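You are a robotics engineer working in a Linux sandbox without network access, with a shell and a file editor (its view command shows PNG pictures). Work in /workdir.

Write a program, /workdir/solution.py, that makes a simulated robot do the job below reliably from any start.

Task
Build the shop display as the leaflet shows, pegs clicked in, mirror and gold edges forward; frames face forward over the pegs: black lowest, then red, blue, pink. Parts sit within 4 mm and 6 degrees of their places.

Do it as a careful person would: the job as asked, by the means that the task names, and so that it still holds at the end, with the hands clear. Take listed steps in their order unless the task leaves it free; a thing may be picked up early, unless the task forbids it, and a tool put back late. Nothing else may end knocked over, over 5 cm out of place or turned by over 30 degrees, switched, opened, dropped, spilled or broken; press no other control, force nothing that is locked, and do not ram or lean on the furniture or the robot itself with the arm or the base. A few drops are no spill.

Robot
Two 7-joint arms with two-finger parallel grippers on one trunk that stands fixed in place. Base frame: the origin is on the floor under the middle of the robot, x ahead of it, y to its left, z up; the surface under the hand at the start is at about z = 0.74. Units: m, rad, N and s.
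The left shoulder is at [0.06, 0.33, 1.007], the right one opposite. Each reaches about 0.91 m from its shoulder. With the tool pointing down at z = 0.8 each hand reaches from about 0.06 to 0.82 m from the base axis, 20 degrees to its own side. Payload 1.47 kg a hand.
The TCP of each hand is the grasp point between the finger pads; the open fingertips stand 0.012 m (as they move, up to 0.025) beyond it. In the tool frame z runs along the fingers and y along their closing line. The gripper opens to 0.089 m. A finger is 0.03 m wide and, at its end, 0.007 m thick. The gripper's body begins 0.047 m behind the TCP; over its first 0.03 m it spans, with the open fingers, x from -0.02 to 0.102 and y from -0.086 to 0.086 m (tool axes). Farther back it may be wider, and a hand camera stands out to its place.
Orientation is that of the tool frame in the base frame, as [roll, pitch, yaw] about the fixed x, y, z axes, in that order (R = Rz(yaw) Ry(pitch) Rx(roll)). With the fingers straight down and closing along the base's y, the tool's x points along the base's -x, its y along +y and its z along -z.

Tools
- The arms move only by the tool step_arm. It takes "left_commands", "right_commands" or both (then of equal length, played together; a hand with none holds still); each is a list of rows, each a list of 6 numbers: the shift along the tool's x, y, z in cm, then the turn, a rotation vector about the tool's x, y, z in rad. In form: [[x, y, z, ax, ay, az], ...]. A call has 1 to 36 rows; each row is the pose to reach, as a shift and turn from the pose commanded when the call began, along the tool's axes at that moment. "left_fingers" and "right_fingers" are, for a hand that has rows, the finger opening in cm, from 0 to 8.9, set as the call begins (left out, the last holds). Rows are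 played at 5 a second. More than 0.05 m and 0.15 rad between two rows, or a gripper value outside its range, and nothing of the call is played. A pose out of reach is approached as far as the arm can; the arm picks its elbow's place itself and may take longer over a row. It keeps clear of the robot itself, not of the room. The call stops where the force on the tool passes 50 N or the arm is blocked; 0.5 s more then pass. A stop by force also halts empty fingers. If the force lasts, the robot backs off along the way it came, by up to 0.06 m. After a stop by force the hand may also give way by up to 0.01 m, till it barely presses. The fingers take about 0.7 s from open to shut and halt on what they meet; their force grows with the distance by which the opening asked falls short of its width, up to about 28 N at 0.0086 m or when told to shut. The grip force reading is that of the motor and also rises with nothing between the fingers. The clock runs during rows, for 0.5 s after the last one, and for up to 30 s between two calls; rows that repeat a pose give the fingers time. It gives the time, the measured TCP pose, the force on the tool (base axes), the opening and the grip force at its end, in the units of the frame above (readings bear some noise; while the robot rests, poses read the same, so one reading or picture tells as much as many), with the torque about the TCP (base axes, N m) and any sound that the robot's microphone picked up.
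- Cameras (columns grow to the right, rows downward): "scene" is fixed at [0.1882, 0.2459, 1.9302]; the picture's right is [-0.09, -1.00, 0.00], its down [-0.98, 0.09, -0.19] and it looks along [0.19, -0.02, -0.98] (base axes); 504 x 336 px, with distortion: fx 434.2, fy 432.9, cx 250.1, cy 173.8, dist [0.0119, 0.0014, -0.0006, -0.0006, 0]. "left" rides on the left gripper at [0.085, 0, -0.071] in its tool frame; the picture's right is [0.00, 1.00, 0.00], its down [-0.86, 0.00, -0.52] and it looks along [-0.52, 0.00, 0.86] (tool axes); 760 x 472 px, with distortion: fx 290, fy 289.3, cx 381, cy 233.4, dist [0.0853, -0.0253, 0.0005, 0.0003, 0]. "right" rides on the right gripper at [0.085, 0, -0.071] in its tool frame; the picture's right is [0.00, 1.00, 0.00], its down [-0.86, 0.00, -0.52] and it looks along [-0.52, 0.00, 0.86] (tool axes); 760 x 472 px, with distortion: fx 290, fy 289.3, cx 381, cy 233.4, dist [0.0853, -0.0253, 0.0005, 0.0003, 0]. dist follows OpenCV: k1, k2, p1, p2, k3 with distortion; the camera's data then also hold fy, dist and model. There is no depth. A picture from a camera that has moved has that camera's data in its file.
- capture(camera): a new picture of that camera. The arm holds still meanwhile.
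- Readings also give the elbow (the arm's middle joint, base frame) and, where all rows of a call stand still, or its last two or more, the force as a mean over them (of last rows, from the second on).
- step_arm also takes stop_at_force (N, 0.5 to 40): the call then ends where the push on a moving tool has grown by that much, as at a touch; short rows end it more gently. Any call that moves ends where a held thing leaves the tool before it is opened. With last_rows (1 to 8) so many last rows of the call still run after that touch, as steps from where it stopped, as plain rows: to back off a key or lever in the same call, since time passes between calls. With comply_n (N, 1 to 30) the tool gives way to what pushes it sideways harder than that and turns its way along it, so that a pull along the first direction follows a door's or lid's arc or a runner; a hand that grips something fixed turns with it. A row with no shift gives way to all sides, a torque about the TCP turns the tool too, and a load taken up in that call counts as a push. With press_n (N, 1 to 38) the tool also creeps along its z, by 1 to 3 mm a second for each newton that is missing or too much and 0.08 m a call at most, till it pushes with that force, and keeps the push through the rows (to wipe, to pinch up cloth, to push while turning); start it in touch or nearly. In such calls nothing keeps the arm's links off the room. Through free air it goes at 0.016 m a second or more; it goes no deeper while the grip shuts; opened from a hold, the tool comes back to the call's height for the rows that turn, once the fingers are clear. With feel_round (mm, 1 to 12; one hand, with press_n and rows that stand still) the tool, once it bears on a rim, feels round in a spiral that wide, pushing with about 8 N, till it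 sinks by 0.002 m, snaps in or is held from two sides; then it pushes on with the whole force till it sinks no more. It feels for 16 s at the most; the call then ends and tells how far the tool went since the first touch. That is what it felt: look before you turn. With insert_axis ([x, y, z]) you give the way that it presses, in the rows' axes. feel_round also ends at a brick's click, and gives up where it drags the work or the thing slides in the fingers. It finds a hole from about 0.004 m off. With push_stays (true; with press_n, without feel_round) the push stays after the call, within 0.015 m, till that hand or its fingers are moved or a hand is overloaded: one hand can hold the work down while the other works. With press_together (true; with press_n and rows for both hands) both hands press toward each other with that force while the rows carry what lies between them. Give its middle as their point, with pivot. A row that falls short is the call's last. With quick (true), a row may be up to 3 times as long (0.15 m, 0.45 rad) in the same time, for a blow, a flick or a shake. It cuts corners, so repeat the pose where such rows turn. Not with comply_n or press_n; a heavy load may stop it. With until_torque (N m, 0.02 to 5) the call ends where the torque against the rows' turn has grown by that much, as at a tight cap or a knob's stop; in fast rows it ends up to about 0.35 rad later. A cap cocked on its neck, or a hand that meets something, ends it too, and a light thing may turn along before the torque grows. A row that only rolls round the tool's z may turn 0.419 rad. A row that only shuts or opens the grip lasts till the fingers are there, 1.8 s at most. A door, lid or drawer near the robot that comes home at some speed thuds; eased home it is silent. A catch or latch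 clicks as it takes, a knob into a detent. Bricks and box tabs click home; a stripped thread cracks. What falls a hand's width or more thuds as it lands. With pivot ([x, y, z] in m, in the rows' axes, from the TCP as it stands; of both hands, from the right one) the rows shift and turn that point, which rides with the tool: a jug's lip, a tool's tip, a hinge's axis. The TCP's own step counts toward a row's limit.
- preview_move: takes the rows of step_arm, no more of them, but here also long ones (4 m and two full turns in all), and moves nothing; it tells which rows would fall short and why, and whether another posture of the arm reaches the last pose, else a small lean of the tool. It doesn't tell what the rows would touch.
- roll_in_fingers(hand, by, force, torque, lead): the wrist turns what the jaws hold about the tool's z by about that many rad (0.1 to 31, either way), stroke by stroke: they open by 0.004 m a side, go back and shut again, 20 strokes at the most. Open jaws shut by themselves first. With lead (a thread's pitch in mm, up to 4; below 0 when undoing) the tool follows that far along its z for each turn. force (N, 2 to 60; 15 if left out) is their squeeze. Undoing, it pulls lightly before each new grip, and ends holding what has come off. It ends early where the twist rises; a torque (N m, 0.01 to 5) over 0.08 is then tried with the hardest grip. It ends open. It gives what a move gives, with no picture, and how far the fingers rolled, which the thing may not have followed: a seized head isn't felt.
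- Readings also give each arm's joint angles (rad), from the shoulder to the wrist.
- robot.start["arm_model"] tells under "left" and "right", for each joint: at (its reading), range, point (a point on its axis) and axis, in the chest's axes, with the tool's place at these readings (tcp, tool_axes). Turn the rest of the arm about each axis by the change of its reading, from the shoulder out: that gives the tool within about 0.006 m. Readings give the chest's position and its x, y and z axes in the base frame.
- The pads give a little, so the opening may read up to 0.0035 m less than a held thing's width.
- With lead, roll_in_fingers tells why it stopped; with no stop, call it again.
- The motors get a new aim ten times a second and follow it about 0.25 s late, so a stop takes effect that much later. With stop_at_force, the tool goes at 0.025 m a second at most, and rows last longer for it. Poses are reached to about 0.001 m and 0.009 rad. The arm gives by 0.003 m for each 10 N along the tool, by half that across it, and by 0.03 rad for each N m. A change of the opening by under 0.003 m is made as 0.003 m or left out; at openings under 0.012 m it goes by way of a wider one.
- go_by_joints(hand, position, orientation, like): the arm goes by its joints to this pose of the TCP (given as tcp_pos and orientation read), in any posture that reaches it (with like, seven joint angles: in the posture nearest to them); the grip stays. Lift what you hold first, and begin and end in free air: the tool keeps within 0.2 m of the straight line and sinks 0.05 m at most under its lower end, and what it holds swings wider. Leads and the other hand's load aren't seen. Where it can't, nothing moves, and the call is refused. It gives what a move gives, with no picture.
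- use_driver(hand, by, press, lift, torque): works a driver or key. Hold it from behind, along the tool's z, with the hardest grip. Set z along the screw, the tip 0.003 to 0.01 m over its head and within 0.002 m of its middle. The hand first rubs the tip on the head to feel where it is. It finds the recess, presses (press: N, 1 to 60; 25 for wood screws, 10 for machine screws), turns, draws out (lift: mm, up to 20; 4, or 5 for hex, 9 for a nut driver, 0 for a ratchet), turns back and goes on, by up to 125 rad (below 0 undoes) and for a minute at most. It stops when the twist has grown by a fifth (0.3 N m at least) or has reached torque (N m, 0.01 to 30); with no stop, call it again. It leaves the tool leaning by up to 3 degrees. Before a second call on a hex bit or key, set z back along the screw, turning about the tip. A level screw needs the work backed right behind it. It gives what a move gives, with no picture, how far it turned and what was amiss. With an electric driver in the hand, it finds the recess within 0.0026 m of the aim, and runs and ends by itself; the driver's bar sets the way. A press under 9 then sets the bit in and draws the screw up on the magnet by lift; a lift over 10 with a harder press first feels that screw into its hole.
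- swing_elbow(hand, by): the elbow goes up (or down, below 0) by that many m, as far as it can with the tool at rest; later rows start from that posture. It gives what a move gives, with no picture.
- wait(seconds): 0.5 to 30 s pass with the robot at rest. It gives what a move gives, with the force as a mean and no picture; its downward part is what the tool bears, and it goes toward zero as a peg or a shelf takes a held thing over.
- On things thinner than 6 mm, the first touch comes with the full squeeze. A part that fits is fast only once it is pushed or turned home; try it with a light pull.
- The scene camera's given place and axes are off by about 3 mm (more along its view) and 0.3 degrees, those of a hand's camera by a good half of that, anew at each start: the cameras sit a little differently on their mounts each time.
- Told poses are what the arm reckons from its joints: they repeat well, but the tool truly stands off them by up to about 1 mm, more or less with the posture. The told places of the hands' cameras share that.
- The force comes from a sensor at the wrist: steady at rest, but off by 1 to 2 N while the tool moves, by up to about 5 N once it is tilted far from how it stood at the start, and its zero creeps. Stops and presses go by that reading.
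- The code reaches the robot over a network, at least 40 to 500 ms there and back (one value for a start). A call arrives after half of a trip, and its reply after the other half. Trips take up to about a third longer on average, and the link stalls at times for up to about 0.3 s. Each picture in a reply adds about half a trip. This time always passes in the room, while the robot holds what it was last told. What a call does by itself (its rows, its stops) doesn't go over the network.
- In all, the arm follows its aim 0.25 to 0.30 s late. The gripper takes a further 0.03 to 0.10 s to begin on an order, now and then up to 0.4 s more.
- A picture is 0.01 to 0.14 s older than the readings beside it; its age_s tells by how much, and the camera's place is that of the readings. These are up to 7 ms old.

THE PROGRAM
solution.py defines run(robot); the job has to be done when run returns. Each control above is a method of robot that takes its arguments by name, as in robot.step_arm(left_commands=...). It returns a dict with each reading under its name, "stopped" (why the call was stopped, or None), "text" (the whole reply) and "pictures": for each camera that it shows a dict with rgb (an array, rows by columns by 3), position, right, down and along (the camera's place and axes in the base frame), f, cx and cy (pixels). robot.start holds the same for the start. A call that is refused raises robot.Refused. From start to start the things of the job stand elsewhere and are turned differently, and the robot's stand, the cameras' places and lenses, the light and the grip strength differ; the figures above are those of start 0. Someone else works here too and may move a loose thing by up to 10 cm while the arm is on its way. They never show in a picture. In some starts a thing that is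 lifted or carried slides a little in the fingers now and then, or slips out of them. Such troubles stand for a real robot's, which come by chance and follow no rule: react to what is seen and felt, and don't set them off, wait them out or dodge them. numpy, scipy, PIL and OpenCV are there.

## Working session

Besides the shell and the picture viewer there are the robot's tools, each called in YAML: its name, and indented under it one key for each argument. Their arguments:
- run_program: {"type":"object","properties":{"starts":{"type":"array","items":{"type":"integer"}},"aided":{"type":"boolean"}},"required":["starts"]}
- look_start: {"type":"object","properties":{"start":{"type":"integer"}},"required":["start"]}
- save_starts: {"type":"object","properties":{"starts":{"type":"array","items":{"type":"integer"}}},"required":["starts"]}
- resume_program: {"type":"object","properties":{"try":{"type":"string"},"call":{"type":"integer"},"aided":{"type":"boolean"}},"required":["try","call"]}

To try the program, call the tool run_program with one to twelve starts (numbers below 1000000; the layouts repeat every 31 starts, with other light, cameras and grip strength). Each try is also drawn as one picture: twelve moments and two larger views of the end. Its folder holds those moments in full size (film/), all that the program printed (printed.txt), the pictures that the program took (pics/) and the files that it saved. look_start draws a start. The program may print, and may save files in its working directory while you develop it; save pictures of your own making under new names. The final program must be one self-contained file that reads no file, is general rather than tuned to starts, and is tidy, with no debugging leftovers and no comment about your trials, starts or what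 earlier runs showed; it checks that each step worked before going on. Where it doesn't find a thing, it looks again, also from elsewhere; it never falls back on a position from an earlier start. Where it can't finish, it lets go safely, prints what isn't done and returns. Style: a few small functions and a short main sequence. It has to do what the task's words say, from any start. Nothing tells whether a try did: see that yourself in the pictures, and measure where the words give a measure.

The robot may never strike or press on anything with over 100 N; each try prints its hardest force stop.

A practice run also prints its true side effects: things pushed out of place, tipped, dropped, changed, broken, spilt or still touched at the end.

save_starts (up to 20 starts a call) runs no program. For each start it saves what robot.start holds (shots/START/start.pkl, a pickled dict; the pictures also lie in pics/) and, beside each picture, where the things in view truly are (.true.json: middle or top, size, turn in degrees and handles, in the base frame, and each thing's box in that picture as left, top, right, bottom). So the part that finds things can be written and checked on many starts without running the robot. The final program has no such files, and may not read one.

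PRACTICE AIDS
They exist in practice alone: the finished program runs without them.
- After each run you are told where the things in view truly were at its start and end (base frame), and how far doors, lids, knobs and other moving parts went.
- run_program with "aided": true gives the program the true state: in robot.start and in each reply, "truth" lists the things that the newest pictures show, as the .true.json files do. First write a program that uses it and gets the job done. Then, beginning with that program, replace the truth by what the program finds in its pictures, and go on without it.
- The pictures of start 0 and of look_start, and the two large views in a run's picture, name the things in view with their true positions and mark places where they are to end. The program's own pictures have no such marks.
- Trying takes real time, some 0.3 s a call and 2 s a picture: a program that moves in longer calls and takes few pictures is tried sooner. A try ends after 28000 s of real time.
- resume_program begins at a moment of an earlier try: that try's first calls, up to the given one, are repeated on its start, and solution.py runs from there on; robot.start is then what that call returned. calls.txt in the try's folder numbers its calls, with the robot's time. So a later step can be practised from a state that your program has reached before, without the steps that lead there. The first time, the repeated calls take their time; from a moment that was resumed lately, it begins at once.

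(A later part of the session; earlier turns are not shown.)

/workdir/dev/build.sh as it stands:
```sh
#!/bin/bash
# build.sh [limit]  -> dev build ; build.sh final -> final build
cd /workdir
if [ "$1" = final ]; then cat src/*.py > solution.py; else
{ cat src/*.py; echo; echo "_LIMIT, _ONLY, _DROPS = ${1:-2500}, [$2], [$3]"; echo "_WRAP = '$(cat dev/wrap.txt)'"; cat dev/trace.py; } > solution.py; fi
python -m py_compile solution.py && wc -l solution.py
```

```bash
cd /workdir; cat src/f_plans.py
```

```text
# ---------------------------------------------------------------- choosing hands and grasps

HOVER = 0.05
HANDOVER_COST, ASIDE_COST = 7, 5


@dataclass
class Hold:
    arm: Arm
    grasp: np.void


@dataclass
class Plan:
    """How a thing is picked, and either where it is put aside or how it gets to its seat."""
    cost: float = math.inf
    first: Hold = None
    spot: np.ndarray = None
    twin: np.ndarray = None
    second: Hold = None
    meeting: np.ndarray = None


def way_out(tools):
    """The steepest way up along the pads."""
    return unit(Z - tools[..., 2:3, 1] * tools[..., :3, 1] - 0.02 * tools[..., :3, 2])


def hold_costs(arms, places, grasps, taking, obstacles):
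    """By arm, place and grasp: the cost of taking or leaving a part there; infinite where the hand can't."""
    tools = (places[:, None] @ grasps['entry' if taking else 'tool']).reshape(-1, 4, 4)
    hands = moved(grasps['taking' if taking else 'leaving'], places[:, None]).reshape(-1, *GRASP['taking'].shape)
    lowest = hands['pose'][..., 2, 3] - (np.abs(hands['pose'][..., 2, :3]) * hands['half']).sum(-1)
    live, gaps, ways = np.flatnonzero(lowest.min(1) > TABLE + 0.5 * MM), np.full(len(tools), 6 * MM), way_out(tools)
    for rise in (0, 0.008, 0.018, 0.032, HOVER):
        if len(live):
            gaps[live] = np.minimum(gaps[live], clearance(moved(hands[live], pose(rise * ways[live])), obstacles, 6 * MM))
            live = live[gaps[live] > 0.5 * MM]
    costs = np.full((len(arms), len(tools)), math.inf)
    for row, arm in zip(costs, arms if len(live) else ()):
        joints, reached = arm.chain.solve(tools[live])
        above, reached_above = arm.chain.solve(pose(HOVER * ways[live]) @ tools[live])
        reached &= reached_above & (np.abs(above - joints).max(1) < 0.8) & (np.abs(above[:, 6]) < arm.chain.high[6] - 0.07)
        reached &= clearance(arm.chain.links(joints), joined([TOP, BASES, obstacles]), MM) > 0
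        row[live[reached]] = (np.maximum(strain(joints), strain(above)) + 3 * (1 - gaps[live] / (6 * MM)) ** 2)[reached]
    return costs.reshape(len(arms), len(places), len(grasps)) + grasps['cost']


def cheapest(costs, count):
    """The indices of the lowest finite costs."""
    order = np.argsort(costs, axis=None)[:count]
    return list(zip(*np.unravel_index(order[np.isfinite(costs.ravel()[order])], costs.shape)))


class Seating:
    """For each arm and grasp: what it costs to get the held part into its seat, if need be by the other hand."""

    def __init__(self, bench, seat, site, obstacles):
        self.grasps, twins = seat.kind.grasps, seat.kind.twins
        costs = hold_costs(bench.arms, site @ seat.at @ twins, self.grasps, False, obstacles) + seat.shunned[:, None]
        self.twins, self.direct = twins[costs.argmin(1)], costs.min(1)
        self.costs, self.takers = self.direct.copy(), np.full(self.direct.shape, -1)
        square = np.abs(self.grasps['entry'] - self.grasps['tool']).max((1, 2)) < 1e-6
        for hand, taker in cheapest(np.where(square, self.direct, math.inf), 24):
            gaps = clearance(self.grasps['leaving'], self.grasps['taking'][taker], 6 * MM)
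            apart = self.grasps['tool'][:, :3, 2] @ self.grasps['tool'][taker, :3, 2] < 0.4
            costs = HANDOVER_COST + self.direct[hand, taker] + self.grasps['cost'] + 3 * (1 - gaps / (6 * MM)) ** 2
            better = apart & (gaps > 0.9 * MM) & (costs < self.costs[1 - hand])
            self.costs[1 - hand, better], self.takers[1 - hand, better] = costs[better], taker


def meeting_place(bench, thing, first, second):
    """A low pose of the part, over a clear piece of the bench, in which both hands can hold it; or None."""
    count, holds = 400, (first, second)
    backs = [-hold.grasp['tool'][:3, 2] for hold in holds]
    across = unit(backs[0] - backs[1]) * first.arm.sign
    up = unit(np.cross(np.cross(across, backs[0] + backs[1] + 0.01 * first.grasp['tool'][:3, 0]), across))
    upright = inverse(pose_of(np.cross(across, up), across, up, thing.kind.shape.centre))
    places = pose(RANDOM.uniform((0.33, -0.25, 0.79), (0.62, 0.25, 1.08), (count, 3)), RANDOM.normal(size=(count, 3)) * 0.35) @ upright
    obstacles, centres = joined([TOP, bench.boxes(thing), BASES]), place(places, thing.kind.shape.centre)
    below = moved(box('grey', 50, 50, (0, 100)), pose(centres * (1, 1, 0) + TABLE * Z))
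    costs = 12 * centres[:, 2] - 30 * clearance(below, obstacles[1:], 0.06) + 30 * np.maximum(0, 0.15 - within(bench.outline, centres))
    costs[clearance(moved(thing.kind.shape.boxes, places), obstacles) < 0.025] = math.inf
    links = []
    for hold in holds:
        tools = places @ hold.grasp['tool']
        for back in (HOVER, 0):
            joints, reached = hold.arm.chain.solve(tools @ pose(-back * Z))
            bodies = np.hstack([moved(hold.grasp['taking'], pose(-back * tools[:, :3, 2]) @ places), hold.arm.chain.links(joints)])
            costs += np.where(reached & (clearance(bodies, obstacles) > 0.025), strain(joints, 1) / 2, math.inf)
        links.append(hold.arm.chain.links(joints, 0))
    return next((places[k] for k, in cheapest(costs, 30) if clearance(links[0][[k]], links[1][k])[0] > 0.02), None)


def plan_seating(bench, thing, picks, seating):
    for hand, grasp in cheapest(picks + seating.costs, 4):
        first, taker = Hold(bench.arms[hand], seating.grasps[grasp]), seating.takers[hand, grasp]
        plan = Plan((picks + seating.costs)[hand, grasp], first, twin=seating.twins[hand, grasp])
        if taker >= 0:
            plan.second, plan.twin = Hold(bench.arms[1 - hand], seating.grasps[taker]), seating.twins[1 - hand, taker]
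            plan.meeting = meeting_place(bench, thing, first, plan.second)
        if taker < 0 or plan.meeting is not None:
            return plan
    return Plan()


def free_spots(bench, thing, resting, obstacles, count):
    """Poses like the resting one on clear pieces of the bench, away from its edge."""
    hull, tries = thing.kind.hull, 25 * count
    at = RANDOM.uniform(np.r_[bench.outline.min(0), 0], (0.78, bench.outline[:, 1].max(), 0), (tries, 3))
    spots = pose(at, np.outer(RANDOM.uniform(0, 2 * math.pi, tries), Z)) @ pose(-resting[:3, 3] * (1, 1, 0)) @ resting
    spots = spots[within(bench.outline, place(spots, corners(hull)[0])).min(1) > 0.035]
    return spots[clearance(moved(hull, spots), obstacles) > 0.025][:count]


def plan_resting(bench, thing, picks, seating, later, resting):
    now, grasps = bench.boxes(thing), thing.kind.grasps
    firsts = np.unique([grasp for row in picks for grasp, in cheapest(row, 8)])
    spots = free_spots(bench, thing, resting, joined([now, later]), 160)
    if not len(firsts) or not len(spots):
        return Plan()
    puts = hold_costs(bench.arms, spots, grasps[firsts], False, now) + picks[:, None, firsts]
    keep = [k for k, in cheapest(puts.min((0, 2)) + 3 * RANDOM.random(len(spots)), 70)]
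    from_above = grasps['entry'][:, :3, 2] @ resting[2, :3] < -0.2
    seconds = np.unique([grasp for row in seating.costs for grasp, in cheapest(np.where(from_above, row, math.inf), 14)])
    if not keep or not len(seconds):
        return Plan()
    onward = (hold_costs(bench.arms, spots[keep], grasps[seconds], True, later) + seating.costs[:, None, seconds]).min((0, 2))
    edge = 20 * np.maximum(0, 0.12 - within(bench.outline, spots[keep, :3, 3]))
    costs = ASIDE_COST + puts[:, keep] + (onward + edge + length((spots[keep] - thing.pose)[:, :2, 3]))[:, None]
    for hand, spot, grasp in cheapest(costs, 1):
        return Plan(costs[hand, spot, grasp], Hold(bench.arms[hand], grasps[firsts[grasp]]), spots[keep[spot]])
    return Plan()


def plan_aside(bench, thing, picks, seating, later):
    """Puts a thing where it can be taken to its seat from, with the later obstacles round it."""
    rests = thing.kind.resting[list({0, thing.kind.nearest_rest(thing.pose)})]
    return min((plan_resting(bench, thing, picks, seating, later, resting) for resting in rests), key=lambda plan: plan.cost)


def pick_costs(bench, thing, obstacles):
    return hold_costs(bench.arms, thing.pose[None], thing.kind.grasps, True, obstacles)[:, 0] + thing.shunned


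def best_plan(bench, thing, seating):
    obstacles = bench.boxes(thing)
    picks = pick_costs(bench, thing, obstacles)
    plan = plan_seating(bench, thing, picks, seating)
    if plan.cost > picks.min() + ASIDE_COST + seating.costs.min() + 2:
        plan = min(plan, plan_aside(bench, thing, picks, seating, obstacles), key=lambda each: each.cost)
    return plan


def fingertips_at(points):
    """Poses of the shut hand, turned at random, with the lowest corner of its fingertips at each of these points."""
    tools = random_turns(len(points), 0.9)
    tips = corners(moved(fingers(0), tools)).reshape(len(points), -1, 3)
    return pose(points - tips[np.arange(len(points)), tips[..., 2].argmin(1)]) @ tools


def clear_shifts(bench, thing):
    """Shifts of a part along its own or the plinth's axes that take it to where it can be picked, best first."""
    around, ways = bench.boxes(thing), np.r_[thing.pose[:3, :3].T, bench.plinth.pose[:3, :2].T] * (1, 1, 0)
    shifts = (np.linspace(-0.19, 0.19, 20)[:, None, None] * unit(ways[length(ways) > 0.75])).reshape(-1, 3)
    sweeps = moved(thing.kind.shape.boxes, pose(np.linspace(0, shifts, 10).swapaxes(0, 1)) @ raised(thing.pose, 2 * MM))
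    overlaps = -clearance(sweeps.reshape(len(shifts), -1), around, 0) / MM
    free = (overlaps < 5) & (within(bench.outline, thing.centre() + shifts) > 0.07)
    costs = overlaps + 10 * length(shifts) + (-15 if thing.fallen else 15) * np.abs(shifts @ thing.pose[:3, 0]) + RANDOM.random(len(shifts))
    if free.any():
        costs[free] += hold_costs(bench.arms, pose(shifts[free]) @ thing.pose, thing.kind.grasps, True, around).min((0, 2))
    return [shifts[end] for end, in cheapest(np.where(free, costs, math.inf), 10)]


def plan_drag(bench, thing):
    """A hand, a pose of its shut fingertips and a shift, to push a fallen part from behind or to draw another by its top; or None."""
    points, count = place(thing.pose, thing.kind.shape.corners), 3000
    for shift in clear_shifts(bench, thing):
        if thing.fallen:
            rear = points[points @ unit(shift) < (points @ unit(shift)).min() + 0.012]
            tools = fingertips_at(RANDOM.dirichlet(np.ones(len(rear)), count) @ rear + RANDOM.normal(size=(count, 3)) * 0.007 - 0.012 * unit(shift))
            tools = tools[clearance(moved(gripper(0), tools), thing.boxes()) > 2 * MM]
            tools = tools[clearance(moved(fingers(0), pose(0.02 * unit(shift)) @ tools), thing.boxes()) < -2 * MM]
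        else:
            tools = fingertips_at(np.tile(np.r_[thing.centre()[:2], points[:, 2].max()], (count // 4, 1)))
        touches = np.zeros(len(tools), GRASP)
        touches['entry'], touches['taking'] = tools, moved(swept_hand(0, 0), tools)
        for hand, touch in cheapest(hold_costs(bench.arms, pose(np.linspace(0, shift, 6)), touches, True, bench.boxes(thing)).max(1), 1):
            return bench.arms[hand], tools[touch], shift
    return None


def display_before(bench, seat, site):
    """The boxes of all that will stand in the display when this seat's turn comes."""
    return joined(moved(each.kind.shape.boxes, site @ each.at) for each in bench.seats[:bench.seats.index(seat)])


def reach_costs(bench, sites):
    """For each pose of the plinth: how much harder than need be the seats above the side panels are to reach."""
    costs, fixtures = np.zeros(len(sites)), bench.boxes(bench.plinth, *bench.parts())
    for seat in bench.seats[:2:-1]:
        grasps, live = seat.kind.grasps, np.isfinite(costs)
        grasps = grasps[clearance(moved(grasps['leaving'], seat.at), display_before(bench, seat, np.eye(4)), MM) > 0.5 * MM]
        grasps = grasps[np.argsort(grasps['cost'])[:60]]
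        if live.any():
            costs[live] += hold_costs(bench.arms, sites[live] @ seat.at, grasps, False, fixtures).min((0, 2)) - grasps['cost'][0]
    return costs


def swept_plinth(bench, site):
    """The room that the plinth needs on its way to a site."""
    return moved(bench.plinth.kind.hull, straight(bench.plinth.pose, site, 0.025)).ravel()


def dish_spots(bench):
    """Where the dish is, and then the clear spots to which it could be slid with its ball, which rolls, still in its place."""
    steps = [(0.029 * math.cos(way), 0.029 * math.sin(way), 0, 0, 0, turn) for way in np.arange(0, 6.2, 0.2) for turn in (0, 0.25, -0.25)]
    spots = nudged(bench.dish.origin, np.zeros(3), np.array(steps))
    clear = clearance(moved(DISH.boxes, spots), bench.boxes(bench.dish)) > 6 * MM
    return np.r_[[bench.dish.pose], spots[clear & (within(bench.outline, place(spots, DISH.corners)).min(1) > 0.01)]]


def choose_site(bench, tries=5):
    """Where to build: None for where the plinth stands, or a nearer place if some seats are hard to reach from there."""
    here, count = settled(bench, bench.plinth, bench.plinth.pose), 2000
    stay = reach_costs(bench, here[None])[0]
    if stay < 5:
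        return None
    steps = RANDOM.uniform((-0.22, -0.08, 0, 0, 0, -0.35), (0, 0.08, 0, 0, 0, 0.35), (count, 6)) * RANDOM.random((count, 1)) ** 0.5
    if bench.site is not None:
        steps[0] = np.r_[(bench.site - here)[:3, 3], turn_of(bench.site @ inverse(here))]
    ways = nudged(here, np.zeros(3), steps[:, None] * np.linspace(0.2, 1, 5)[:, None])
    sweeps, hull = moved(bench.plinth.kind.hull, ways)[..., 0], corners(bench.plinth.kind.hull)[0]
    free = clearance(sweeps, bench.boxes(bench.plinth, bench.dish, *bench.parts())) > 6 * MM
    free &= within(bench.outline, place(ways[:, -1], hull)).min(1) > 0.02
    order = np.argsort((steps[:, 0] + 0.08 * RANDOM.random(count)) - (np.arange(count) == 0))
    for spots, gain in (([bench.dish.pose], 3), (dish_spots(bench), 12)):
        room = np.max([clearance(sweeps, moved(DISH.boxes, spot)) for spot in spots], 0)
        picked = order[(free & (room > 6 * MM))[order]][:400:5]
        if len(picked):
            crowd = sum(clearance(sweeps[picked], thing.boxes()) < 0.012 for thing in bench.loose() if not thing.lost)
            costs = reach_costs(bench, ways[picked, -1]) + 20 * length(steps[picked, :3]) + 12 * np.abs(steps[picked, 5]) + 2 * crowd
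            if costs.min() + gain < stay:
                return ways[picked[costs.argmin()], -1]
    return choose_site(bench, tries - 1) if math.isinf(stay) and tries else None
```

```bash
cd /workdir; cat src/g_skills.py
```

```text
# ---------------------------------------------------------------- picking, handing over and seating

def close_on(arm, thing, grasp):
    """Shuts the fingers on a thing, which the pads draw to their middle."""
    arm.set_fingers(0)
    if arm.width < 2 * MM if grasp['made_up'] else abs(arm.width - grasp['width']) > 2.5 * MM + thing.kind.wobble * 0.08:
        raise Trouble(f'the fingers missed the {thing.kind.name}')
    meant = inverse(grasp['tool'])
    error = place(inverse(arm.pose) @ thing.pose, grasp['at']) - place(meant, grasp['at'])
    arm.held, arm.grip = thing, pose(error * (1, 0, 1)) @ meant


def let_go(arm, away=None):
    """Opens the fingers a little and draws the hand back."""
    arm.held = None
    arm.set_fingers(arm.width + RELEASE)
    arm.shift(HOVER * (way_out(arm.aim) if away is None else away), 0.012)


def take_hold(bench, thing, hold):
    """Brings the open fingers round a thing and shuts them, looking on the way whether it is still there."""
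    arm, grasp = hold.arm, hold.grasp

    def goal(back=0):
        tool = thing.pose @ grasp['entry']
        return pose(back * way_out(tool)) @ tool

    def look_again(tolerance, enough):
        planned, view = goal(), bench.look(arm)
        track(bench, thing, [view], enough=enough)
        if thing.lost or np.greater(offset(goal(), planned, 0.02 * Z), (tolerance, 25 * tolerance)).any():
            raise Trouble(f'the {thing.kind.name} is not where it was')
        return view

    shun(bench, thing, hold)
    bench.travel(arm, goal(HOVER), grasp['opening'])
    view = look_again(0.014, SEEN)
    for other in bench.loose():
        if other is not thing and not other.lost and clearance(moved(grasp['taking'], thing.pose)[None], other.boxes())[0] < 0.015:
            track(bench, other, [view])
    if np.isinf(hold_costs([arm], raised(thing.pose, 0.7 * MM)[None], grasp[None], True, bench.boxes(thing))):
        raise Trouble(f'there is no room round the {thing.kind.name}')
    try:
        arm.creep([goal(HOVER), goal()], 0.005, 6)
        if thing.kind.shape is not PEG:
            look_again(0.006, 0.7 * SEEN)
        if offset(arm.pose, goal())[0] > 1.5 * MM:
            arm.creep([goal()], 0.003, 6)
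        if offset(arm.pose, goal())[0] > 3 * MM:
            raise Trouble(f'the fingers met something at the {thing.kind.name}')
        close_on(arm, thing, grasp)
    except Trouble:
        thing.lost = True
        arm.set_fingers(grasp['opening'])
        arm.shift(HOVER * way_out(arm.aim))
        raise


def shun(bench, owner, hold):
    """Makes a hold that is being tried at a thing or a seat, and those like it, dearer for the next time."""
    apart, angle = offset(owner.kind.grasps['entry'], hold.grasp['entry'])
    owner.shunned[bench.arms.index(hold.arm)] += 2.5 * np.exp(-apart / 0.02 - angle / 0.5)


def pick(bench, thing, hold):
    take_hold(bench, thing, hold)
    thing.fallen, thing.origin, thing.shunned = False, thing.pose, 0 * thing.shunned
    hold.arm.shift(0.04 * Z, 0.008)


def reach_in(giver, taker, grasp):
    """Moves the taker's open fingers round the held thing. Where they come near the giver's, it goes by touching them."""
    thing, goal = giver.held, giver.held.pose @ grasp['tool']
    gap = clearance(moved(fingers(grasp['opening']), goal)[None], moved(fingers(giver.width), giver.pose))[0]
    if not taker.creep([goal @ pose(-0.03 * Z), goal @ pose(-0.006 * Z)], 0.005, 5):
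        if gap < 3 * MM and taker.creep([goal @ pose((gap + 0.005) * Z)], 0.0015, 3):
            thing.pose = pose(np.clip((inverse(goal) @ taker.pose)[2, 3] - gap, -5 * MM, 5 * MM) * goal[:3, 2]) @ thing.pose
        taker.creep([thing.pose @ grasp['tool']], 0.003, 8)
    return offset(taker.pose, thing.pose @ grasp['tool'])[0] < 2.5 * MM


def take_over(bench, giver, hold):
    """Brings the other hand round the held thing, going by its own camera, and shuts it."""
    thing, taker, grasp, play = giver.held, hold.arm, hold.grasp, Play(1.5 * MM, 0.02, 1.5 * MM, 0.02)
    track_held(bench, giver, aside=False)
    bench.travel(taker, thing.pose @ grasp['tool'] @ pose(-0.035 * Z), grasp['opening'])
    giver.set_fingers(0)
    found = refit(thing.kind.shape, [bench.look(taker)], bench.boxes(thing), [thing.pose], play, replace(play, shift=4 * MM, lift=4 * MM))
    thing.pose = found.pose if found.share > SEEN else thing.pose
    if reach_in(giver, taker, grasp):
        with contextlib.suppress(Trouble):
            close_on(taker, thing, grasp)
    if not taker.held:
        taker.set_fingers(grasp['opening'])
        taker.shift(-0.04 * taker.aim[:3, 2])
        giver.set_fingers(0)


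def hand_over(bench, plan):
    giver, taker = plan.first.arm, plan.second.arm
    bench.travel(giver, plan.meeting @ inverse(giver.grip))
    for _ in range(3):
        take_over(bench, giver, plan.second)
        if taker.held:
            let_go(giver, -giver.aim[:3, 2])
            return taker.set_fingers(0)
    raise Trouble(f'the {giver.held.kind.name} could not be handed over')


def put_down(bench, arm, spot):
    thing = arm.held
    bench.travel(arm, raised(spot, 0.035) @ inverse(arm.grip))
    track_held(bench, arm)
    goal = spot @ inverse(arm.grip)
    arm.creep([raised(goal, 0.03), raised(goal, 0.008)], 0.005, 3)
    arm.creep([raised(goal, -0.5 * MM)], 0.002, 3)
    if (arm.pose - goal)[2, 3] > 0.008:
        arm.shift(0.03 * Z)
        track_held(bench, arm, True)
        raise Trouble(f'something is in the way of putting the {thing.kind.name} down')
    let_go(arm)
    thing.pose = settled(bench, thing, thing.pose)
    track(bench, thing, [bench.look(arm)])


def seat_pose(bench, seat, views):
    """Where a seat is, going by the whole display and then by the parts that bear it."""
    track(bench, bench.plinth, views, 0.004)
    if bench.plinth.lost:
        track(bench, bench.plinth, views, 0.05)
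    others, play = bench.boxes(*(each.thing for each in seat.on)), Play(0.4 * MM, 0.002, 0.2 * MM, 0.0005)
    found = fit(shape_of(*seat.on), views, others, bench.plinth.pose, play, pivot=seat.at[:3, 3])
    return (found.pose if found.share > SEEN else bench.plinth.pose) @ seat.at


def misfit(thing, where):
    """How far a thing is from a pose, as a share of what is let pass."""
    shape, poses = thing.kind.shape, where @ thing.kind.twins
    apart, angles = offset(thing.pose, poses, shape.centre)
    angles = math.acos(min(1, thing.pose[:3, 2] @ where[:3, 2])) / 3 if shape is PEG else angles
    proud = place(thing.pose - poses, shape.corners)[..., 2].max(1) * bool(thing.kind.push)
    return np.maximum(np.maximum(apart, 0.85 * proud) / (3.2 * MM), angles / 0.08).min()


def touch_down(arm, home, clear, beyond=1.5 * MM):
    """Comes down on a pose from so far above it till the load touches something, and tells how far above the pose that is."""
    over = raised(home, clear)
    arm.creep([raised(arm.pose, max(0, (over - arm.pose)[2, 3])), over, over, raised(home, -beyond)], 0.0013, 3.5)
    return (arm.pose - home)[2, 3]


def work_in(arm, kind, home, step):
    """Lowers a part to its home pose, and tells whether it gets there. From the rim it is tried to each side, and then felt in."""
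    def height():
        return (arm.pose - home)[2, 3] / MM

    def sinks(aside):
        touch_down(arm, pose(aside) @ home, (min(height(), kind.depth) + 2.5) * MM)
        if kind.push and not kind.drop and 1.2 < height() < min(kind.depth - 0.7, 6.6):
            arm.bear(0.7 * kind.push, 2)
            arm.bear(1, 1)
        return height() < min(0.55 * kind.depth, 6.6)

    if not sinks(np.zeros(3)) and kind.push:
        along = unit(np.cross(Z, arm.pose[:3, 1]))
        along *= step * math.copysign(1, np.cross((arm.load - arm.idle)[1], Z) @ along)
        if not any(sinks(side * along) for side in ((0, 1, -1) if kind.sidestep else (1, -1, 0))):
            arm.feel_round(kind.push)
    return height() < 3


def find_hole(arm, kind, home, along, step):
    """Touches the shelf beside the hole with the peg, and tells whether the peg then sinks below that at the hole.

    The peg is tried a step to the camera's side. If it touches early, it hangs farther down the line of sight, and the step is longer.
    """
    early = touch_down(arm, pose(0.009 * along) @ home, (arm.pose - home)[2, 3], 0.006) - kind.depth * MM
    home = pose(early * Z + (step + 0.65 * early) * unit(arm.pose[:3, 0] * (1, 1, 0))) @ home
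    if touch_down(arm, home, (kind.depth + 2.5) * MM) > 2.8 * MM:
        arm.feel_round(kind.push)
    return -MM < (arm.pose - home)[2, 3] < 2.8 * MM


def insert(bench, arm, seat, twin):
    """Brings the held part into its seat, looking again at each stage, and lets go once it is seen or felt to be in."""
    thing, kind, where = arm.held, seat.kind, bench.plinth.pose @ seat.at

    def goal(above, ahead=0):
        return where @ pose(np.array([0, -ahead, above + kind.drop]) * MM) @ twin @ inverse(arm.grip)

    def look_again(aside=None):
        nonlocal where
        where = seat_pose(bench, seat, track_held(bench, arm, aside))
        return misfit(thing, raised(where, kind.drop * MM)) < (1 if kind.push else 0.65 + 0.1 * tried)

    def lower(step):
        if bench.plinth.lost or offset(arm.pose, goal(kind.depth + 26, kind.sidestep))[0] > 0.014:
            return False
        near = goal(kind.depth + 5, kind.sidestep / 4)
        if arm.creep([goal(kind.depth + 20, kind.sidestep), goal(kind.depth + 8, kind.sidestep), near], 0.005, 5):
            look_again(True)
            return False
        arm.settle()
        look_again(False)
        if bench.plinth.lost or offset(arm.pose, goal(kind.depth + 5))[0] > 0.007:
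            return False
        if kind.shape is PEG:
            return find_hole(arm, kind, goal(0), where[:3, 0], step)
        return work_in(arm, kind, goal(0), step) and kind.push and look_again(False) or look_again(True)

    for tried, step in enumerate((1.2, 3.6, -1.2, 2) if kind.shape is PEG else (1.8, 3, 1.3, 2.2, 3.8)):
        bench.travel(arm, goal(kind.depth + 26, kind.sidestep))
        start = arm.aim
        look_again()
        if lower(step * MM):
            let_go(arm)
            thing.pose = raised(thing.pose, -kind.drop * MM)
            return where
        arm.shift((start - arm.aim)[2, 3] * Z, 0.006)
        arm.settle()
        if bench.plinth.lost:
            bench.park(arm)
            seek(bench, bench.plinth)
            where = bench.plinth.pose @ seat.at
    raise Trouble(f'the {kind.name} does not go into its place')


def click_in(arm, top):
    """Presses on the top of a peg with the shut fingertips, harder each time, and tells whether it has clicked."""
    touch, clicks = pose(top + tip_of(0) * Z - arm.aim[:3, 3]) @ arm.aim, arm.clicks
    arm.play(arm.through([raised(touch, 0.02), raised(touch, 0.02), raised(touch, 0.01)], 0.008), 0)
    arm.settle()
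    if arm.creep([raised(touch, 0.006), raised(touch, -0.004)], 0.002, 4):
        start = arm.pose
        for force in (17, 27, 36, 44):
            if arm.clicks == clicks and offset(arm.pose, start)[0] < 3.5 * MM:
                arm.bear(force, 2 if force < 25 else 3)
    arm.play(arm.through([raised(touch, 0.04)], 0.012), 0.03)
    return arm.clicks > clicks


def sits_right(bench, seat, thing, views):
    """Measures a part against its seat."""
    where, shape, others = seat_pose(bench, seat, views), thing.kind.shape, bench.boxes(thing)
    play = Play(2.5 * MM, 5 * MM / shape.size, 2.5 * MM, 2.5 * MM / shape.size)
    found = refit(shape, views, others, [thing.pose], play, replace(play, shift=4 * MM, lift=4 * MM))
    if shape is MIRROR:
        found.pose = glass_side(found.pose, views, others)
    thing.pose, thing.lost = found.pose if found.share > SEEN else thing.pose, found.share < 1.7 * SEEN
    return not bench.plinth.lost and found.share > SEEN and misfit(thing, where) < seat.leeway


def confirm(bench, seat, thing, views):
    """Enters a part in its seat if views of its face show it there. If not, it counts as loose again."""
    seat.thing = None
    points, distance = place(bench.plinth.pose @ seat.at, thing.kind.shape.corners), 0.15 + thing.kind.shape.size / 2
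    if all(abs(unit(view.camera[:3, 3] - thing.centre()) @ thing.pose[:3, :3] @ thing.kind.face) < 0.3 for view in views):
        views = [*views, look_at(bench, points, distance, views)]
    right = sits_right(bench, seat, thing, views) or sits_right(bench, seat, thing, look_round(bench, points, distance))
    seat.leeway, thing.fallen = min(1.05, seat.leeway + 0.15), not right
    if not right:
        raise Trouble(f'the {thing.kind.name} does not sit right')
    bench.enter(seat, thing)


def draw(bench, thing, handles, site):
    """Takes hold of a thing by one of these handles and draws it over the bench to a site."""
    grasps, motion = handles[0].kind.grasps, site @ inverse(settled(bench, thing, thing.pose))
    costs = np.array([pick_costs(bench, handle, bench.boxes(handle)) for handle in handles])
    ends = np.array([motion @ handle.pose for handle in handles])
    costs += hold_costs(bench.arms, ends, grasps, False, bench.boxes(thing, *handles)).swapaxes(0, 1)
    for handle, hand, grasp in cheapest(costs, 1):
        arm = bench.arms[hand]
        take_hold(bench, handles[handle], Hold(arm, grasps[grasp]))
        start = arm.pose
        arm.creep([motion @ arm.aim], 0.004, 16)
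        bench.note(thing, arm.pose @ inverse(start) @ thing.pose)
        let_go(arm)
        track(bench, thing, [bench.look(arm)], 0.02)


def draw_display(bench):
    """Draws the display to its site by a side panel or, while the dish is in the way, slides that aside."""
    spots = dish_spots(bench)
    gaps = clearance(moved(DISH.boxes, spots), swept_plinth(bench, bench.site))
    if gaps[0] < 4 * MM:
        draw(bench, bench.dish, [bench.dish], spots[gaps.argmax()])
    else:
        draw(bench, bench.plinth, [seat.thing for seat in bench.seats[1:3]], bench.site)


def drag(bench, thing):
    """Slides a part with the shut fingertips to where it can be picked. Tells whether there is a way to."""
    plan = plan_drag(bench, thing)
    if plan:
        arm, tool, shift = plan
        bench.travel(arm, pose(HOVER * way_out(tool)) @ tool, 0)
        thing.lost = True
        if not arm.creep([pose(0.008 * way_out(tool)) @ tool], 0.005, 3):
            if arm.creep([tool if thing.fallen else raised(tool, -0.005)], 0.002, 3):
                arm.bear(5, 2)
            start = arm.pose
            arm.creep([pose(shift) @ start], 0.004, 10)
            thing.pose = pose((arm.pose - start)[:3, 3]) @ thing.pose
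        arm.play(arm.through([pose(HOVER * way_out(tool)) @ arm.aim], 0.012))
    return bool(plan)
```

```bash
cd /workdir; cat src/h_run.py; cat dev/trace.py
```

```text
# ---------------------------------------------------------------- the job

def spots_for(bench, arm):
    """Where a hand could put what it holds: back where it came from, on clear spots as it can rest, or else just as it is held."""
    thing, grasp, around = arm.held, np.zeros(1, GRASP), bench.boxes(arm.held)
    grasp['tool'], grasp['leaving'] = inverse(arm.grip), moved(swept_hand(arm.width, arm.width + RELEASE), inverse(arm.grip))
    if thing.origin is not None and np.isfinite(hold_costs([arm], thing.origin[None], grasp, False, around)):
        yield thing.origin
    for resting in (*thing.kind.resting, lowered(thing)):
        fall = np.clip(TABLE + MM - corners(moved(grasp['leaving'][0], resting))[..., 2].min(), 0, 0.012)
        spots = free_spots(bench, thing, raised(resting, fall), around, 200)
        if len(spots):
            awkward = 10 * length(spots[:, :2, 3] - (0.45, 0)) - 50 * clearance(moved(thing.kind.hull, spots), around, 0.07)
            yield from (spots[spot] for spot, in cheapest(hold_costs([arm], spots, grasp, False, around).ravel() + awkward, 3))


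def empty_hands(bench):
    """Puts down whatever a hand still holds; where there is no spot for it, straight below."""
    for arm in (arm for arm in bench.arms if arm.held):
        for spot in itertools.islice(spots_for(bench, arm), 5):
            with contextlib.suppress(Trouble):
                put_down(bench, arm, spot)
            if not arm.held:
                break
        else:
            with contextlib.suppress(Trouble):
                arm.held.lost = arm.held.fallen = True
                arm.creep([lowered(arm.held) @ inverse(arm.grip)], 0.005, 4)
                let_go(arm)


def attempt(step, bench, *arguments):
    """Runs a step. If it goes wrong, tells so and frees the hands."""
    try:
        step(bench, *arguments)
    except Trouble as trouble:
        print(trouble)
        empty_hands(bench)


def find_lost(bench, kind=None):
    """Seeks the plinth and the parts that have gone out of sight; a second time only those of the kind that is needed."""
    for thing in [bench.plinth, *bench.loose()]:
        if thing.lost and (thing is bench.plinth or not thing.missing or bench.loose(kind)[0] is thing):
            attempt(seek, bench, thing)


def outlook(bench, thing):
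    """The seat that a part will go to, the site of the display by then, and what will stand round the part."""
    seat = next(seat for seat in bench.seats if seat.kind is thing.kind and not seat.thing)
    site = bench.plinth.pose if bench.site is None else bench.site
    used = {each.kind for each in bench.seats[:bench.seats.index(seat)]} - {seat.kind}
    gone = [each.thing for each in bench.built()] + [each for each in bench.loose() if each.kind in used]
    return seat, site, joined([bench.boxes(thing, *gone), display_before(bench, seat, site)])


def set_aside(bench, thing, keep_out):
    """Moves a part to a spot from where it can go to its seat later. Tells whether there is a way to."""
    seat, site, later = outlook(bench, thing)
    plan = plan_aside(bench, thing, pick_costs(bench, thing, bench.boxes(thing)), Seating(bench, seat, site, later), joined([later, keep_out]))
    if plan.first:
        pick(bench, thing, plan.first)
        put_down(bench, plan.first.arm, plan.spot)
    return bool(plan.first)


def unblock(bench, thing):
    """Puts aside a neighbour that keeps the hands from a part. Tells whether there is a way to."""
    def shut_in(*without):
        return np.isinf(pick_costs(bench, thing, bench.boxes(thing, *without))).all()

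    neighbours = sorted(bench.loose(), key=lambda other: length(other.centre() - thing.centre()))[1:5]
    keep_out = moved(box('grey', 70, 70, 70), pose(thing.centre()))
    return shut_in() and any(not shut_in(other) and set_aside(bench, other, keep_out) for other in neighbours)


def lift_out(bench, thing):
    """Takes a part by any grasp that fits where it lies, and puts it down in the clear. Tells whether there is a way to."""
    from_above = thing.kind.grasps[(thing.pose @ thing.kind.grasps['entry'])[:, 2, 2] < 0.1]
    grasps = varied(RANDOM.choice(from_above, 12000), thing.kind.shape)
    for hand, _, grasp in cheapest(hold_costs(bench.arms, thing.pose[None], grasps, True, bench.boxes(thing)), 1):
        pick(bench, thing, Hold(bench.arms[hand], grasps[grasp]))
        thing.origin = None
        empty_hands(bench)
        thing.lost = True
        return True
    return False


def dislodge(bench, thing):
    """Frees a part that no plan leads from, by the remedy that has been tried least."""
    for remedy in sorted((unblock, lift_out, drag) if thing.fallen else (unblock, drag, lift_out), key=thing.remedies.count):
        thing.remedies.append(remedy)
        if remedy(bench, thing):
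            return
    thing.lost = True
    raise Trouble(f'the hands can not get at the {thing.kind.name}')


def make_room(bench):
    """Puts aside the parts that the display would run into on the way to its site, or would shut in as it grows."""
    way = joined([] if bench.site is None else [swept_plinth(bench, bench.site)])
    for thing in bench.loose():
        if not thing.lost and thing.kind.shape not in (PANEL, MIRROR):
            later = pick_costs(bench, thing, outlook(bench, thing)[2]).min()
            now = pick_costs(bench, thing, bench.boxes(thing)).min() if later > 4 else later
            if math.isinf(now) and math.isinf(later):
                attempt(unblock, bench, thing)
            elif later > now + 4 or clearance(thing.boxes()[None], way)[0] < 0.012:
                attempt(set_aside, bench, thing, way)


def prepare(bench):
    """Makes room for the display and, once its side panels stand, draws it nearer if it is too far away."""
    for _ in range(7):
        find_lost(bench)
        bench.site, before = choose_site(bench), {thing: thing.pose for thing in [bench.plinth, *bench.loose()]}
        make_room(bench)
        if all(thing.pose is was and (thing.missing or not thing.lost) for thing, was in before.items()):
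            if bench.site is None or not bench.seats[2].thing:
                return
            attempt(draw_display, bench)
    bench.site = None


def bring(bench, seat):
    """Takes a part to its seat, or a step nearer to it."""
    things = [thing for thing in bench.loose(seat.kind) if not thing.lost]
    if not things:
        return
    seating = Seating(bench, seat, bench.plinth.pose, bench.boxes(*things))
    plans = ((thing, best_plan(bench, thing, seating)) for thing in sorted(things, key=lambda thing: not thing.fallen))
    thing, plan = next(((thing, plan) for thing, plan in plans if plan.first or thing.fallen and len(thing.remedies) < 5), (things[0], Plan()))
    if not plan.first:
        return dislodge(bench, thing)
    pick(bench, thing, plan.first)
    if plan.spot is not None:
        return put_down(bench, plan.first.arm, plan.spot)
    if plan.second:
        hand_over(bench, plan)
    hold = plan.second or plan.first
    clicks = hold.arm.clicks
    shun(bench, seat, hold)
    where = insert(bench, hold.arm, seat, plan.twin)
    if thing.kind.shape is PEG and (hold.arm.clicks > clicks or click_in(hold.arm, place(where, 21 * MM * Z))):
        return bench.enter(seat, thing)
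    confirm(bench, seat, thing, [bench.look(hold.arm)])
    seat.clicked = thing.kind.shape is not PEG


def fill(bench, seat):
    """Gets a part of the right kind into a seat, in as many goes as that takes."""
    for _ in range(16):
        if not seat.thing and not any(arm.held for arm in bench.arms):
            find_lost(bench, seat.kind)
            attempt(bring, bench, seat)
    if not seat.thing:
        raise Trouble(f'no {seat.kind.name} could be put in its place')


def inspect(bench):
    """Looks the display over, and puts right those of its free parts that have been upset."""
    free = [seat for seat in bench.seats if not any(seat in other.on for other in bench.seats)]
    views = look_round(bench, place(bench.plinth.pose, np.array([seat.at[:3, 3] for seat in free])), 0.3, 3)
    for seat in free:
        attempt(confirm, bench, seat, seat.thing, views)
    for seat in free:
        fill(bench, seat)


def build(bench):
    survey(bench, overview(bench))
    for seat in bench.seats[1:]:
        if seat in bench.seats[1:4:2]:
            prepare(bench)
        fill(bench, seat)
    inspect(bench)


def run(robot):
    cv2.setNumThreads(1)
    bench = Bench(robot)
    attempt(build, bench)
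    for arm in bench.arms:
        attempt(Bench.park, bench, arm)
    missing = [seat.kind.name for seat in bench.seats if not (seat.thing and seat.clicked)]
    print('not done: ' + ', '.join(missing) if missing else 'the display is built')


# ================================================================ DEV TRACE (not part of the final program)
import pickle, time, traceback
_T = dict(call=0, clock=0.0, depth=0, truth=[], vis=0, cpu=time.process_time())
_LOG, _EV = open('log.txt', 'w', buffering=1), open('events.pkl', 'wb')
def _f(v, k=1000, d=1): return '(' + ' '.join(f'{x * k:.{d}f}' for x in np.ravel(v)) + ')'
def _log(s): _LOG.write(f"{_T['clock']:6.0f} #{_T['call']:<4d}" + ' ' * _T['depth'] + s + '\n')
_NAMES = {'plinth': 'plinth', 'side panel': 'side panel', 'shelf': 'shelf', 'peg': 'peg', 'mirror': 'mirror panel', 'header': 'header', 'name plate': 'name plate'}
def _truth(thing):
    key = 'frame' if 'frame' in thing.kind.name else _NAMES.get(thing.kind.name)
    c = [t for t in _T['truth'] if key and key in t.get('name', '') and 'centre' in t]
    if not c or thing.pose is None: return ''
    mine = place(thing.pose, np.array([0, 2.5, 23.3]) * MM) if key == 'frame' else thing.centre()
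    t = min(c, key=lambda t: length(mine - t['centre']))
    return f" | est-true {_f(mine - t['centre'])} yaw {t.get('yaw')} tilt {t.get('tilt')}"
def _where(T):
    return f"{_f(T[:3, 3], d=0)} yaw {math.degrees(math.atan2(T[1, 0], T[0, 0])):.1f} tilt {math.degrees(math.acos(np.clip(T[2, 2], -1, 1))):.1f}"
def _show(a):
    if isinstance(a, Thing): return a.kind.name + '@' + ('?' if a.pose is None else _f(a.centre(), d=0))
    if isinstance(a, Seat): return f'seat {a.kind.name} {_f(a.at[:3, 3], d=0)}'
    if isinstance(a, Arm): return a.side
    if isinstance(a, Kind): return a.name
    if isinstance(a, Hold): return f"{a.arm.side} grasp at{_f(a.grasp['at'], d=0)} z{_f(a.grasp['entry'][:3, 2], 1, 2)} x{_f(a.grasp['entry'][:3, 0], 1, 2)} w{a.grasp['width'] * 1000:.0f}" + ' lean' * bool(np.abs(a.grasp['entry'] - a.grasp['tool']).max() > 1e-6)
    if isinstance(a, Plan): return f'plan {a.cost:.1f} ' + ' > '.join(_show(h) for h in (a.first, a.second) if h) + ('' if a.spot is None else ' spot ' + _where(a.spot))
    if isinstance(a, np.ndarray) and a.shape == (4, 4): return _where(a)
    if isinstance(a, (float, int, bool, np.bool_)): return f'{a:.3g}'
    return ''
def _state(bench): return [(t.kind.name, t.pose, t.lost, t.fallen, next((k for k, s in enumerate(bench.seats) if s.thing is t), None)) for t in bench.things]
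def _wrap(name, owner=None):
    f = getattr(owner, name) if owner else globals()[name]
    def g(*a, **k):
        _log(name + ' ' + ' '.join(filter(None, map(_show, a)))); _T['depth'] += 1; t0 = time.process_time()
        if name in ('bring', 'prepare', 'seek', 'inspect'):
            b = a[0]; pickle.dump(dict(kind='state', name=name, call=_T['call'], things=_state(b), outline=b.outline, arms=[(x.aim, x.joints, x.width, x.mount, x.gain) for x in b.arms]), _EV)
        try:
            r = f(*a, **k)
            extra = ''
            if name == 'track': extra = _where(a[1].pose) + _truth(a[1])
            if name == 'track_held': extra = _where(a[1].held.pose) + _truth(a[1].held)
            if name == 'sits_right': extra = _where(a[2].pose) + _truth(a[2])
            if name in ('measure', 'search_round'): extra = f'{r.share:.2f} ' + _where(r.pose) + _truth(Thing(a[1].kind, r.pose))
            if name == 'survey':
                for t in a[0].things: _log(f'  {t.kind.name} {_where(t.pose)} {"LOST" * bool(t.lost)}')
            if name in ('best_plan', 'choose_site', 'plan_aside'): extra = f'cpu {time.process_time() - t0:.1f}'
            if _show(r) or extra: _log('= ' + _show(r) + ' ' + extra)
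            return r
        except Trouble as e:
            if not getattr(e, 'told', 0): _log('TROUBLE ' + str(e)); e.told = 1
            raise
        finally: _T['depth'] -= 1
    setattr(owner, name, g) if owner else globals().__setitem__(name, g)
for _n in _WRAP.split():
    if _n in globals(): _wrap(_n)
_wrap('straighten', Arm); _wrap('move', Bench); _wrap('feel_round', Arm); _wrap('bear', Arm); _wrap('park', Bench)
_misfit = misfit
def misfit(thing, where):
    r = _misfit(thing, where); k = offset(thing.pose, where @ thing.kind.twins, thing.kind.shape.centre)[1].argmin(); d = inverse(where) @ thing.pose @ inverse(thing.kind.twins[k])
    _log(f'misfit {r:.2f} {_f(place(d, thing.kind.shape.centre) - thing.kind.shape.centre)} {_f(turn_of(d), 57.3)}'); return r
_vinit = View.__init__
def _view(self, picture, *a): _vinit(self, picture, *a); self.file = picture.get('file')
View.__init__ = _view
_shape_of, _SHAPES = shape_of, {}
def shape_of(*seats):
    r = _shape_of(*seats); _SHAPES[id(r)] = [next(k for k, s in enumerate(leaflet_seats()) if s.kind is seat.kind and np.allclose(s.at, seat.at)) for seat in seats]; return r
def _names(shape): return _SHAPES.get(id(shape)) or next((k.name for k in KINDS.values() if k.shape is shape), '')
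def _vision(name):
    f = globals()[name]
    def g(shape, views, others, *a, **k):
        _T['vis'] += 1; t0 = time.process_time()
        try: r = f(shape, views, others, *a, **k)
        finally: _T['vis'] -= 1
        if not _T['vis']:
            s = a[0] if name == 'fit' else None if name == 'find' else a[0][0]
            _log(f'{name} share {r.share:.2f} of {r.expected}' + ('' if name == 'find' else f' moved {_f(place(r.pose, shape.centre) - place(s, shape.centre))} {_f(turn_of(r.pose @ inverse(s)), 57.3)}') + f' cpu {time.process_time() - t0:.1f}')
            pickle.dump(dict(kind=name, call=_T['call'], names=_names(shape), boxes=shape.boxes, views=[(v.file, v.camera, v.robot_boxes, v.gain) for v in views], others=others,
                             args=[vars(x) if isinstance(x, Play) else None if callable(x) else x for x in a], result=vars(r), truth=_T['truth']), _EV); _EV.flush()
        return r
    globals()[name] = g
for _n in ('fit', 'refit', 'find'): _vision(_n)
class _Enough(BaseException): pass
class _Skip(Exception): pass
_fill, _attempt = fill, attempt
def attempt(step, bench, *a):
    if _T.get('seat', 0) >= 3 and step is bring: raise _Skip
    if _T.get('all', 0) >= 9: raise _Enough
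    def counted(*a):
        try: step(*a)
        except Trouble as e:
            if not any(w in str(e) for w in ('not where it was', 'slipped', 'no room', 'get at the shelf')): _T['seat'] = _T.get('seat', 0) + 1; _T['all'] = _T.get('all', 0) + 1
            raise
    _attempt(counted, bench, *a)
def fill(bench, seat):
    _T['seat'] = 0; _T['index'] = bench.seats.index(seat); _T['bench'] = bench
    if _ONLY and _T['index'] not in _ONLY: return
    if all(s.thing or s.kind.shape is PEG for s in seat.on) and not (seat.kind.shape is PEG and _T.get('nopeg')):
        try: _fill(bench, seat)
        except (Trouble, _Skip) as e: print('GAVE UP', seat.kind.name); _log('GAVE UP ' + seat.kind.name); _T['nopeg'] = _T.get('nopeg') or seat.kind.shape is PEG
    _T['seat'] = 0
_follow, _DICE = Arm.follow, np.random.default_rng()
def _to_gap(arm, path):
    b, t, n = _T['bench'], arm.held, 1500
    side = np.sign(place(inverse(b.plinth.pose), t.origin[:3, 3])[0])
    at = _DICE.uniform((0.108, -0.06, 0.04), (0.125, 0.08, 0.2), (n, 3)) * (side, 1, 1)
    if 'frame' in t.kind.name: at = _DICE.uniform((0.05, -0.06, 0.06), (0.125, 0.06, 0.25), (n, 3)) * (side, 1, 1)
    turn = pose(turn=np.outer(_DICE.normal(size=n) * 0.5, b.plinth.pose[:3, 1])) @ pose(turn=np.outer(_DICE.uniform(0, 6.3, n), Z)) @ pose(turn=turn_of(t.pose))
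    P = pose(place(b.plinth.pose, at)) @ turn @ pose(-t.kind.shape.centre); tools = P @ inverse(arm.grip); q, ok = arm.chain.solve(tools)
    ok &= (clearance(arm.bodies(q), b.obstacles(arm)) > 0.008) & (np.abs(P[:, :3, 0] @ b.plinth.pose[:3, 1]) > 0.93)
    for k, in cheapest(np.where(ok, at[:, 2] + strain(q) / 50, np.inf), 4):
        r = arm.route(tools[k], b.obstacles(arm))
        if r is not None: return r
    return path[:max(2, int(len(path) * _DICE.uniform(0.1, 0.95)))]
def _dropping(arm, path, opening):
    if arm.held and arm.held.origin is not None and _T.get('index') in _DROPS and len(path) > 7 and arm.held.kind is leaflet_seats()[_T['index']].kind:
        _DROPS.remove(_T['index']); _follow(arm, _to_gap(arm, path), opening)
        _log('FORCED DROP ' + _where(arm.held.pose)); thing, arm.held = arm.held, None; arm.set_fingers(arm.width + 0.02); arm.robot.wait(seconds=1)
        thing.fallen, thing.lost, thing.pose = True, True, lowered(thing); arm.set_fingers(0.03)
        raise Trouble(f'the {thing.kind.name} slipped out of the fingers')
    return _follow(arm, path, opening)
Arm.follow = _dropping
_inspect = inspect
def inspect(bench):
    if all(s.thing for s in bench.seats): _inspect(bench)
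class _Robot:
    def __init__(self, robot): self._r = robot
    def __getattr__(self, name):
        f = getattr(self._r, name)
        if name in ('start', 'Refused'): return f
        def g(**k):
            if _T['clock'] > _LIMIT: raise _Enough
            r = f(**k); _T['call'] += 1; _T['clock'] = r.get('clock', _T['clock'])
            if name == 'capture':
                r['pictures'][k['camera']]['file'] = f"{_T['call']:03d}_{k['camera']}"; _T['truth'] = r.get('truth') or []; _log('picture ' + k['camera'])
            else:
                s = k.get('hand') or ('left' if 'left_commands' in k else 'right')
                opt = ' '.join(f'{a.split("_")[-1] if "fing" in a else a}={np.round(b, 1)}' for a, b in k.items() if 'commands' not in a and a not in ('insert_axis', 'hand', 'position', 'orientation', 'like'))
                heard = ' '.join(l for l in r['text'].split('\n') if "reach" in l or l.split(":")[0] not in r or l.startswith('stopped') and r['stopped'])
                _log(f"{name[:4]} {s[0]} n={len(k.get(s + '_commands', ()))} {opt} -> {_f(r[s + '_tcp_pos'])} F{_f(r[s + '_force'], 1)}{' M' + _f(r[s + '_moment'], 1, 2) if r['stopped'] else ''}{' SNAP' * ('snap' in r['text'])} w{r[s + '_gripper_width'] * 1000:.1f} {heard[:230]}" + (' q' + _f(r[s + '_joint angles'], 1, 2) if len(k.get(s + '_commands', ())) > 6 and 'stop_at_force' not in k else ''))
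            return r
        return g
_run = run
def run(robot):
    try: _run(_Robot(robot))
    except _Enough: print('time limit')
    except Exception: _log(traceback.format_exc()); print(traceback.format_exc()[-400:])
    print(f"clock {_T['clock']:.0f} calls {_T['call']} cpu {time.process_time() - _T['cpu']:.0f}")
```

```bash
cd /workdir; dev/build.sh 2500; cat dev/dry.py | head -60; (time OMP_NUM_THREADS=1 timeout 560 python dev/dry.py 15 16 0 2) 2>&1 | tail -60
```

```text
2336 solution.py
# dry run: exact kinematics, perception that confirms what is believed
import sys; sys.path.insert(0,'/workdir'); sys.path.insert(0,'/workdir/dev')
L=list(map(int,sys.argv[1:])); sys.argv=['x']; from off import *; import traceback,re
from scipy.spatial.transform import Rotation
class Mock:
    Refused=KeyError
    def __init__(m,B): m.B=B; m.t=0; m.pics=0; m.next_width=None; m.state={a.side:[a.aim.copy(),a.joints.copy(),0.089] for a in B.arms}; m.bear=False
    def reply(m,text=''):
        r=dict(stopped=None,text=text)
        for s,(T,q,w) in m.state.items(): r.update({s+'_tcp_pos':T[:3,3],s+'_orientation':Rotation.from_matrix(T[:3,:3]).as_euler('xyz'),s+'_joint angles':q,s+'_gripper_width':w,s+'_force':np.zeros(3),s+'_moment':np.zeros(3)})
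        return r
    def go_by_joints(m,hand,position,orientation,like): m.state[hand][1]=np.array(like); m.t+=3; LOG.append('go'); return m.reply()
    def step_arm(m,**k):
        text=''
        for a in m.B.arms:
            rows=k.get(a.side+'_commands')
            if rows is None: continue
            st=m.state[a.side]; rows=np.array(rows); P=st[0]@S.pose(rows[:,:3]/100,rows[:,3:]); assert len(rows)<=36
            d,an=S.offset(np.r_[st[0][None],P[:-1]],P); assert d.max()<0.0501 and an.max()<0.1501,(d.max(),an.max())
            Q=a.chain.track(st[1],P); bad=((Q<a.chain.low-0.15-[0,0,0,.4,0,0,.07])|(Q>a.chain.high+0.15+np.eye(7)[6]*.07)).any(1)|(S.offset(a.chain.forward(Q)[0],P)[0]>0.003)
            n=bad.argmax() if bad.any() else len(P)
            if bad.any(): text='out of reach'; LOG.append('REACH'+str(Q[n].round(2))+f'{n}/{len(P)} {S.offset(a.chain.forward(Q)[0],P)[0][n]*1000:.0f}mm '+'>'.join(f.name for f in traceback.extract_stack()[-7:-2]))
            if n: st[0],st[1]=P[n-1],Q[n-1]
            m.t+=n*0.2+0.8
            f=k.get(a.side+'_fingers')
            if f is not None: st[2]=f/100 if f>0 else m.next_width if m.next_width else st[2] if a.held else 0
        return m.reply(text)
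def bear(arm,force,rounds): arm.robot.t+=1.6; arm.clicks+=force>15
S.Arm.bear=bear
LOG=[]
fh=S.find_hole
def find_hole(arm,kind,home,along,step): S.touch_down(arm,home,0.0075); arm.robot.t+=4; return True
S.find_hole=find_hole
ci=S.click_in
def click_in(arm,top): ci(arm,top); return True
S.click_in=click_in
pd=S.plan_drag
def plan_drag(B,t):
    p=pd(B,t)
    if p: LOG.append(p[0].side[0]+str((S.inverse(t.pose)[:3,:3]@p[2]*1000).round())+str((S.place(S.inverse(t.pose),S.place(p[1],0.024*S.Z))*1000).round())+str(p[1][:3,2].round(1))); t.pose=S.pose(p[2])@t.pose
    return None if not p else p
def drag(B,t): return bool(plan_drag(B,t))
S.drag=drag
import warnings; warnings.simplefilter('ignore')
S.glass_side=lambda where,views,others:where
S.measure=lambda bench,thing,guess,views:S.Fit(guess,90,100)
rt=S.Arm.route
def route(arm,goal,obs):
    r=rt(arm,goal,obs)
    if r is None: LOG.append('noroute')
    return r
S.Arm.route=route
def note(name):
    f=getattr(S,name)
    def g(*a):
        t=[x for x in a if isinstance(x,(S.Thing,S.Seat))]; LOG.append(dict(set_aside='ASIDE:',unblock='UNBLOCK:',draw_display='DRAW',put_down='put',hand_over='H',insert='',seek='SEEK:',drag='DRAG:',lift_out='LIFT:')[name]+(t[0].kind.name[:3] if t else ''))
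        if name=='draw_display': B=a[0]; LOG[-1]+=str(((B.site-B.plinth.pose)[:2,3]*1000).round())+f'{np.degrees(S.turn_of(B.site@S.inverse(B.plinth.pose))[2]):.0f}'
        return f(*a)
    setattr(S,name,g)
for n in 'set_aside unblock draw_display put_down hand_over insert drag lift_out'.split(): note(n)
15 UNBLOCK:she sid *2 UNBLOCK:she DRAW[-73.   5.]-1 UNBLOCK:she *4 UNBLOCK:she DRAG:she l[   5. -110.    0.][ 1. 13. 15.][ 0.6  0.1 -0.8] she go H peg *2 go peg go H peg mir hea nam bla go red go blu pin noroute *2 go *2 OK robot 800s pics 115 cpu 81s
16 UNBLOCK:she sid *2 UNBLOCK:she DRAW[-61. -12.]-9 ASIDE:peg put UNBLOCK:she *2 DRAW[-88. -19.]2 UNBLOCK:she *4 UNBLOCK:she DRAG:she l[  -0. -170.    0.][ 8. 11. 15.][ 0.6 -0.1 -0.8] she H peg go put *2 H peg *2 go H peg mir hea nam bla red blu pin noroute go OK robot 886s pics 130 cpu 117s
 0 sid *2 she *4 put go H peg *2 H peg put H peg mir hea nam bla red noroute *2 blu pin go OK robot 852s pics 122 cpu 43s
 2 ASIDE:peg put sid *2 she *4 H peg go H peg *3 go mir hea nam bla red blu go noroute pin go *2 OK robot 827s pics 120 cpu 44s

real	4m49.862s
user	4m46.328s
sys	0m1.149s
```

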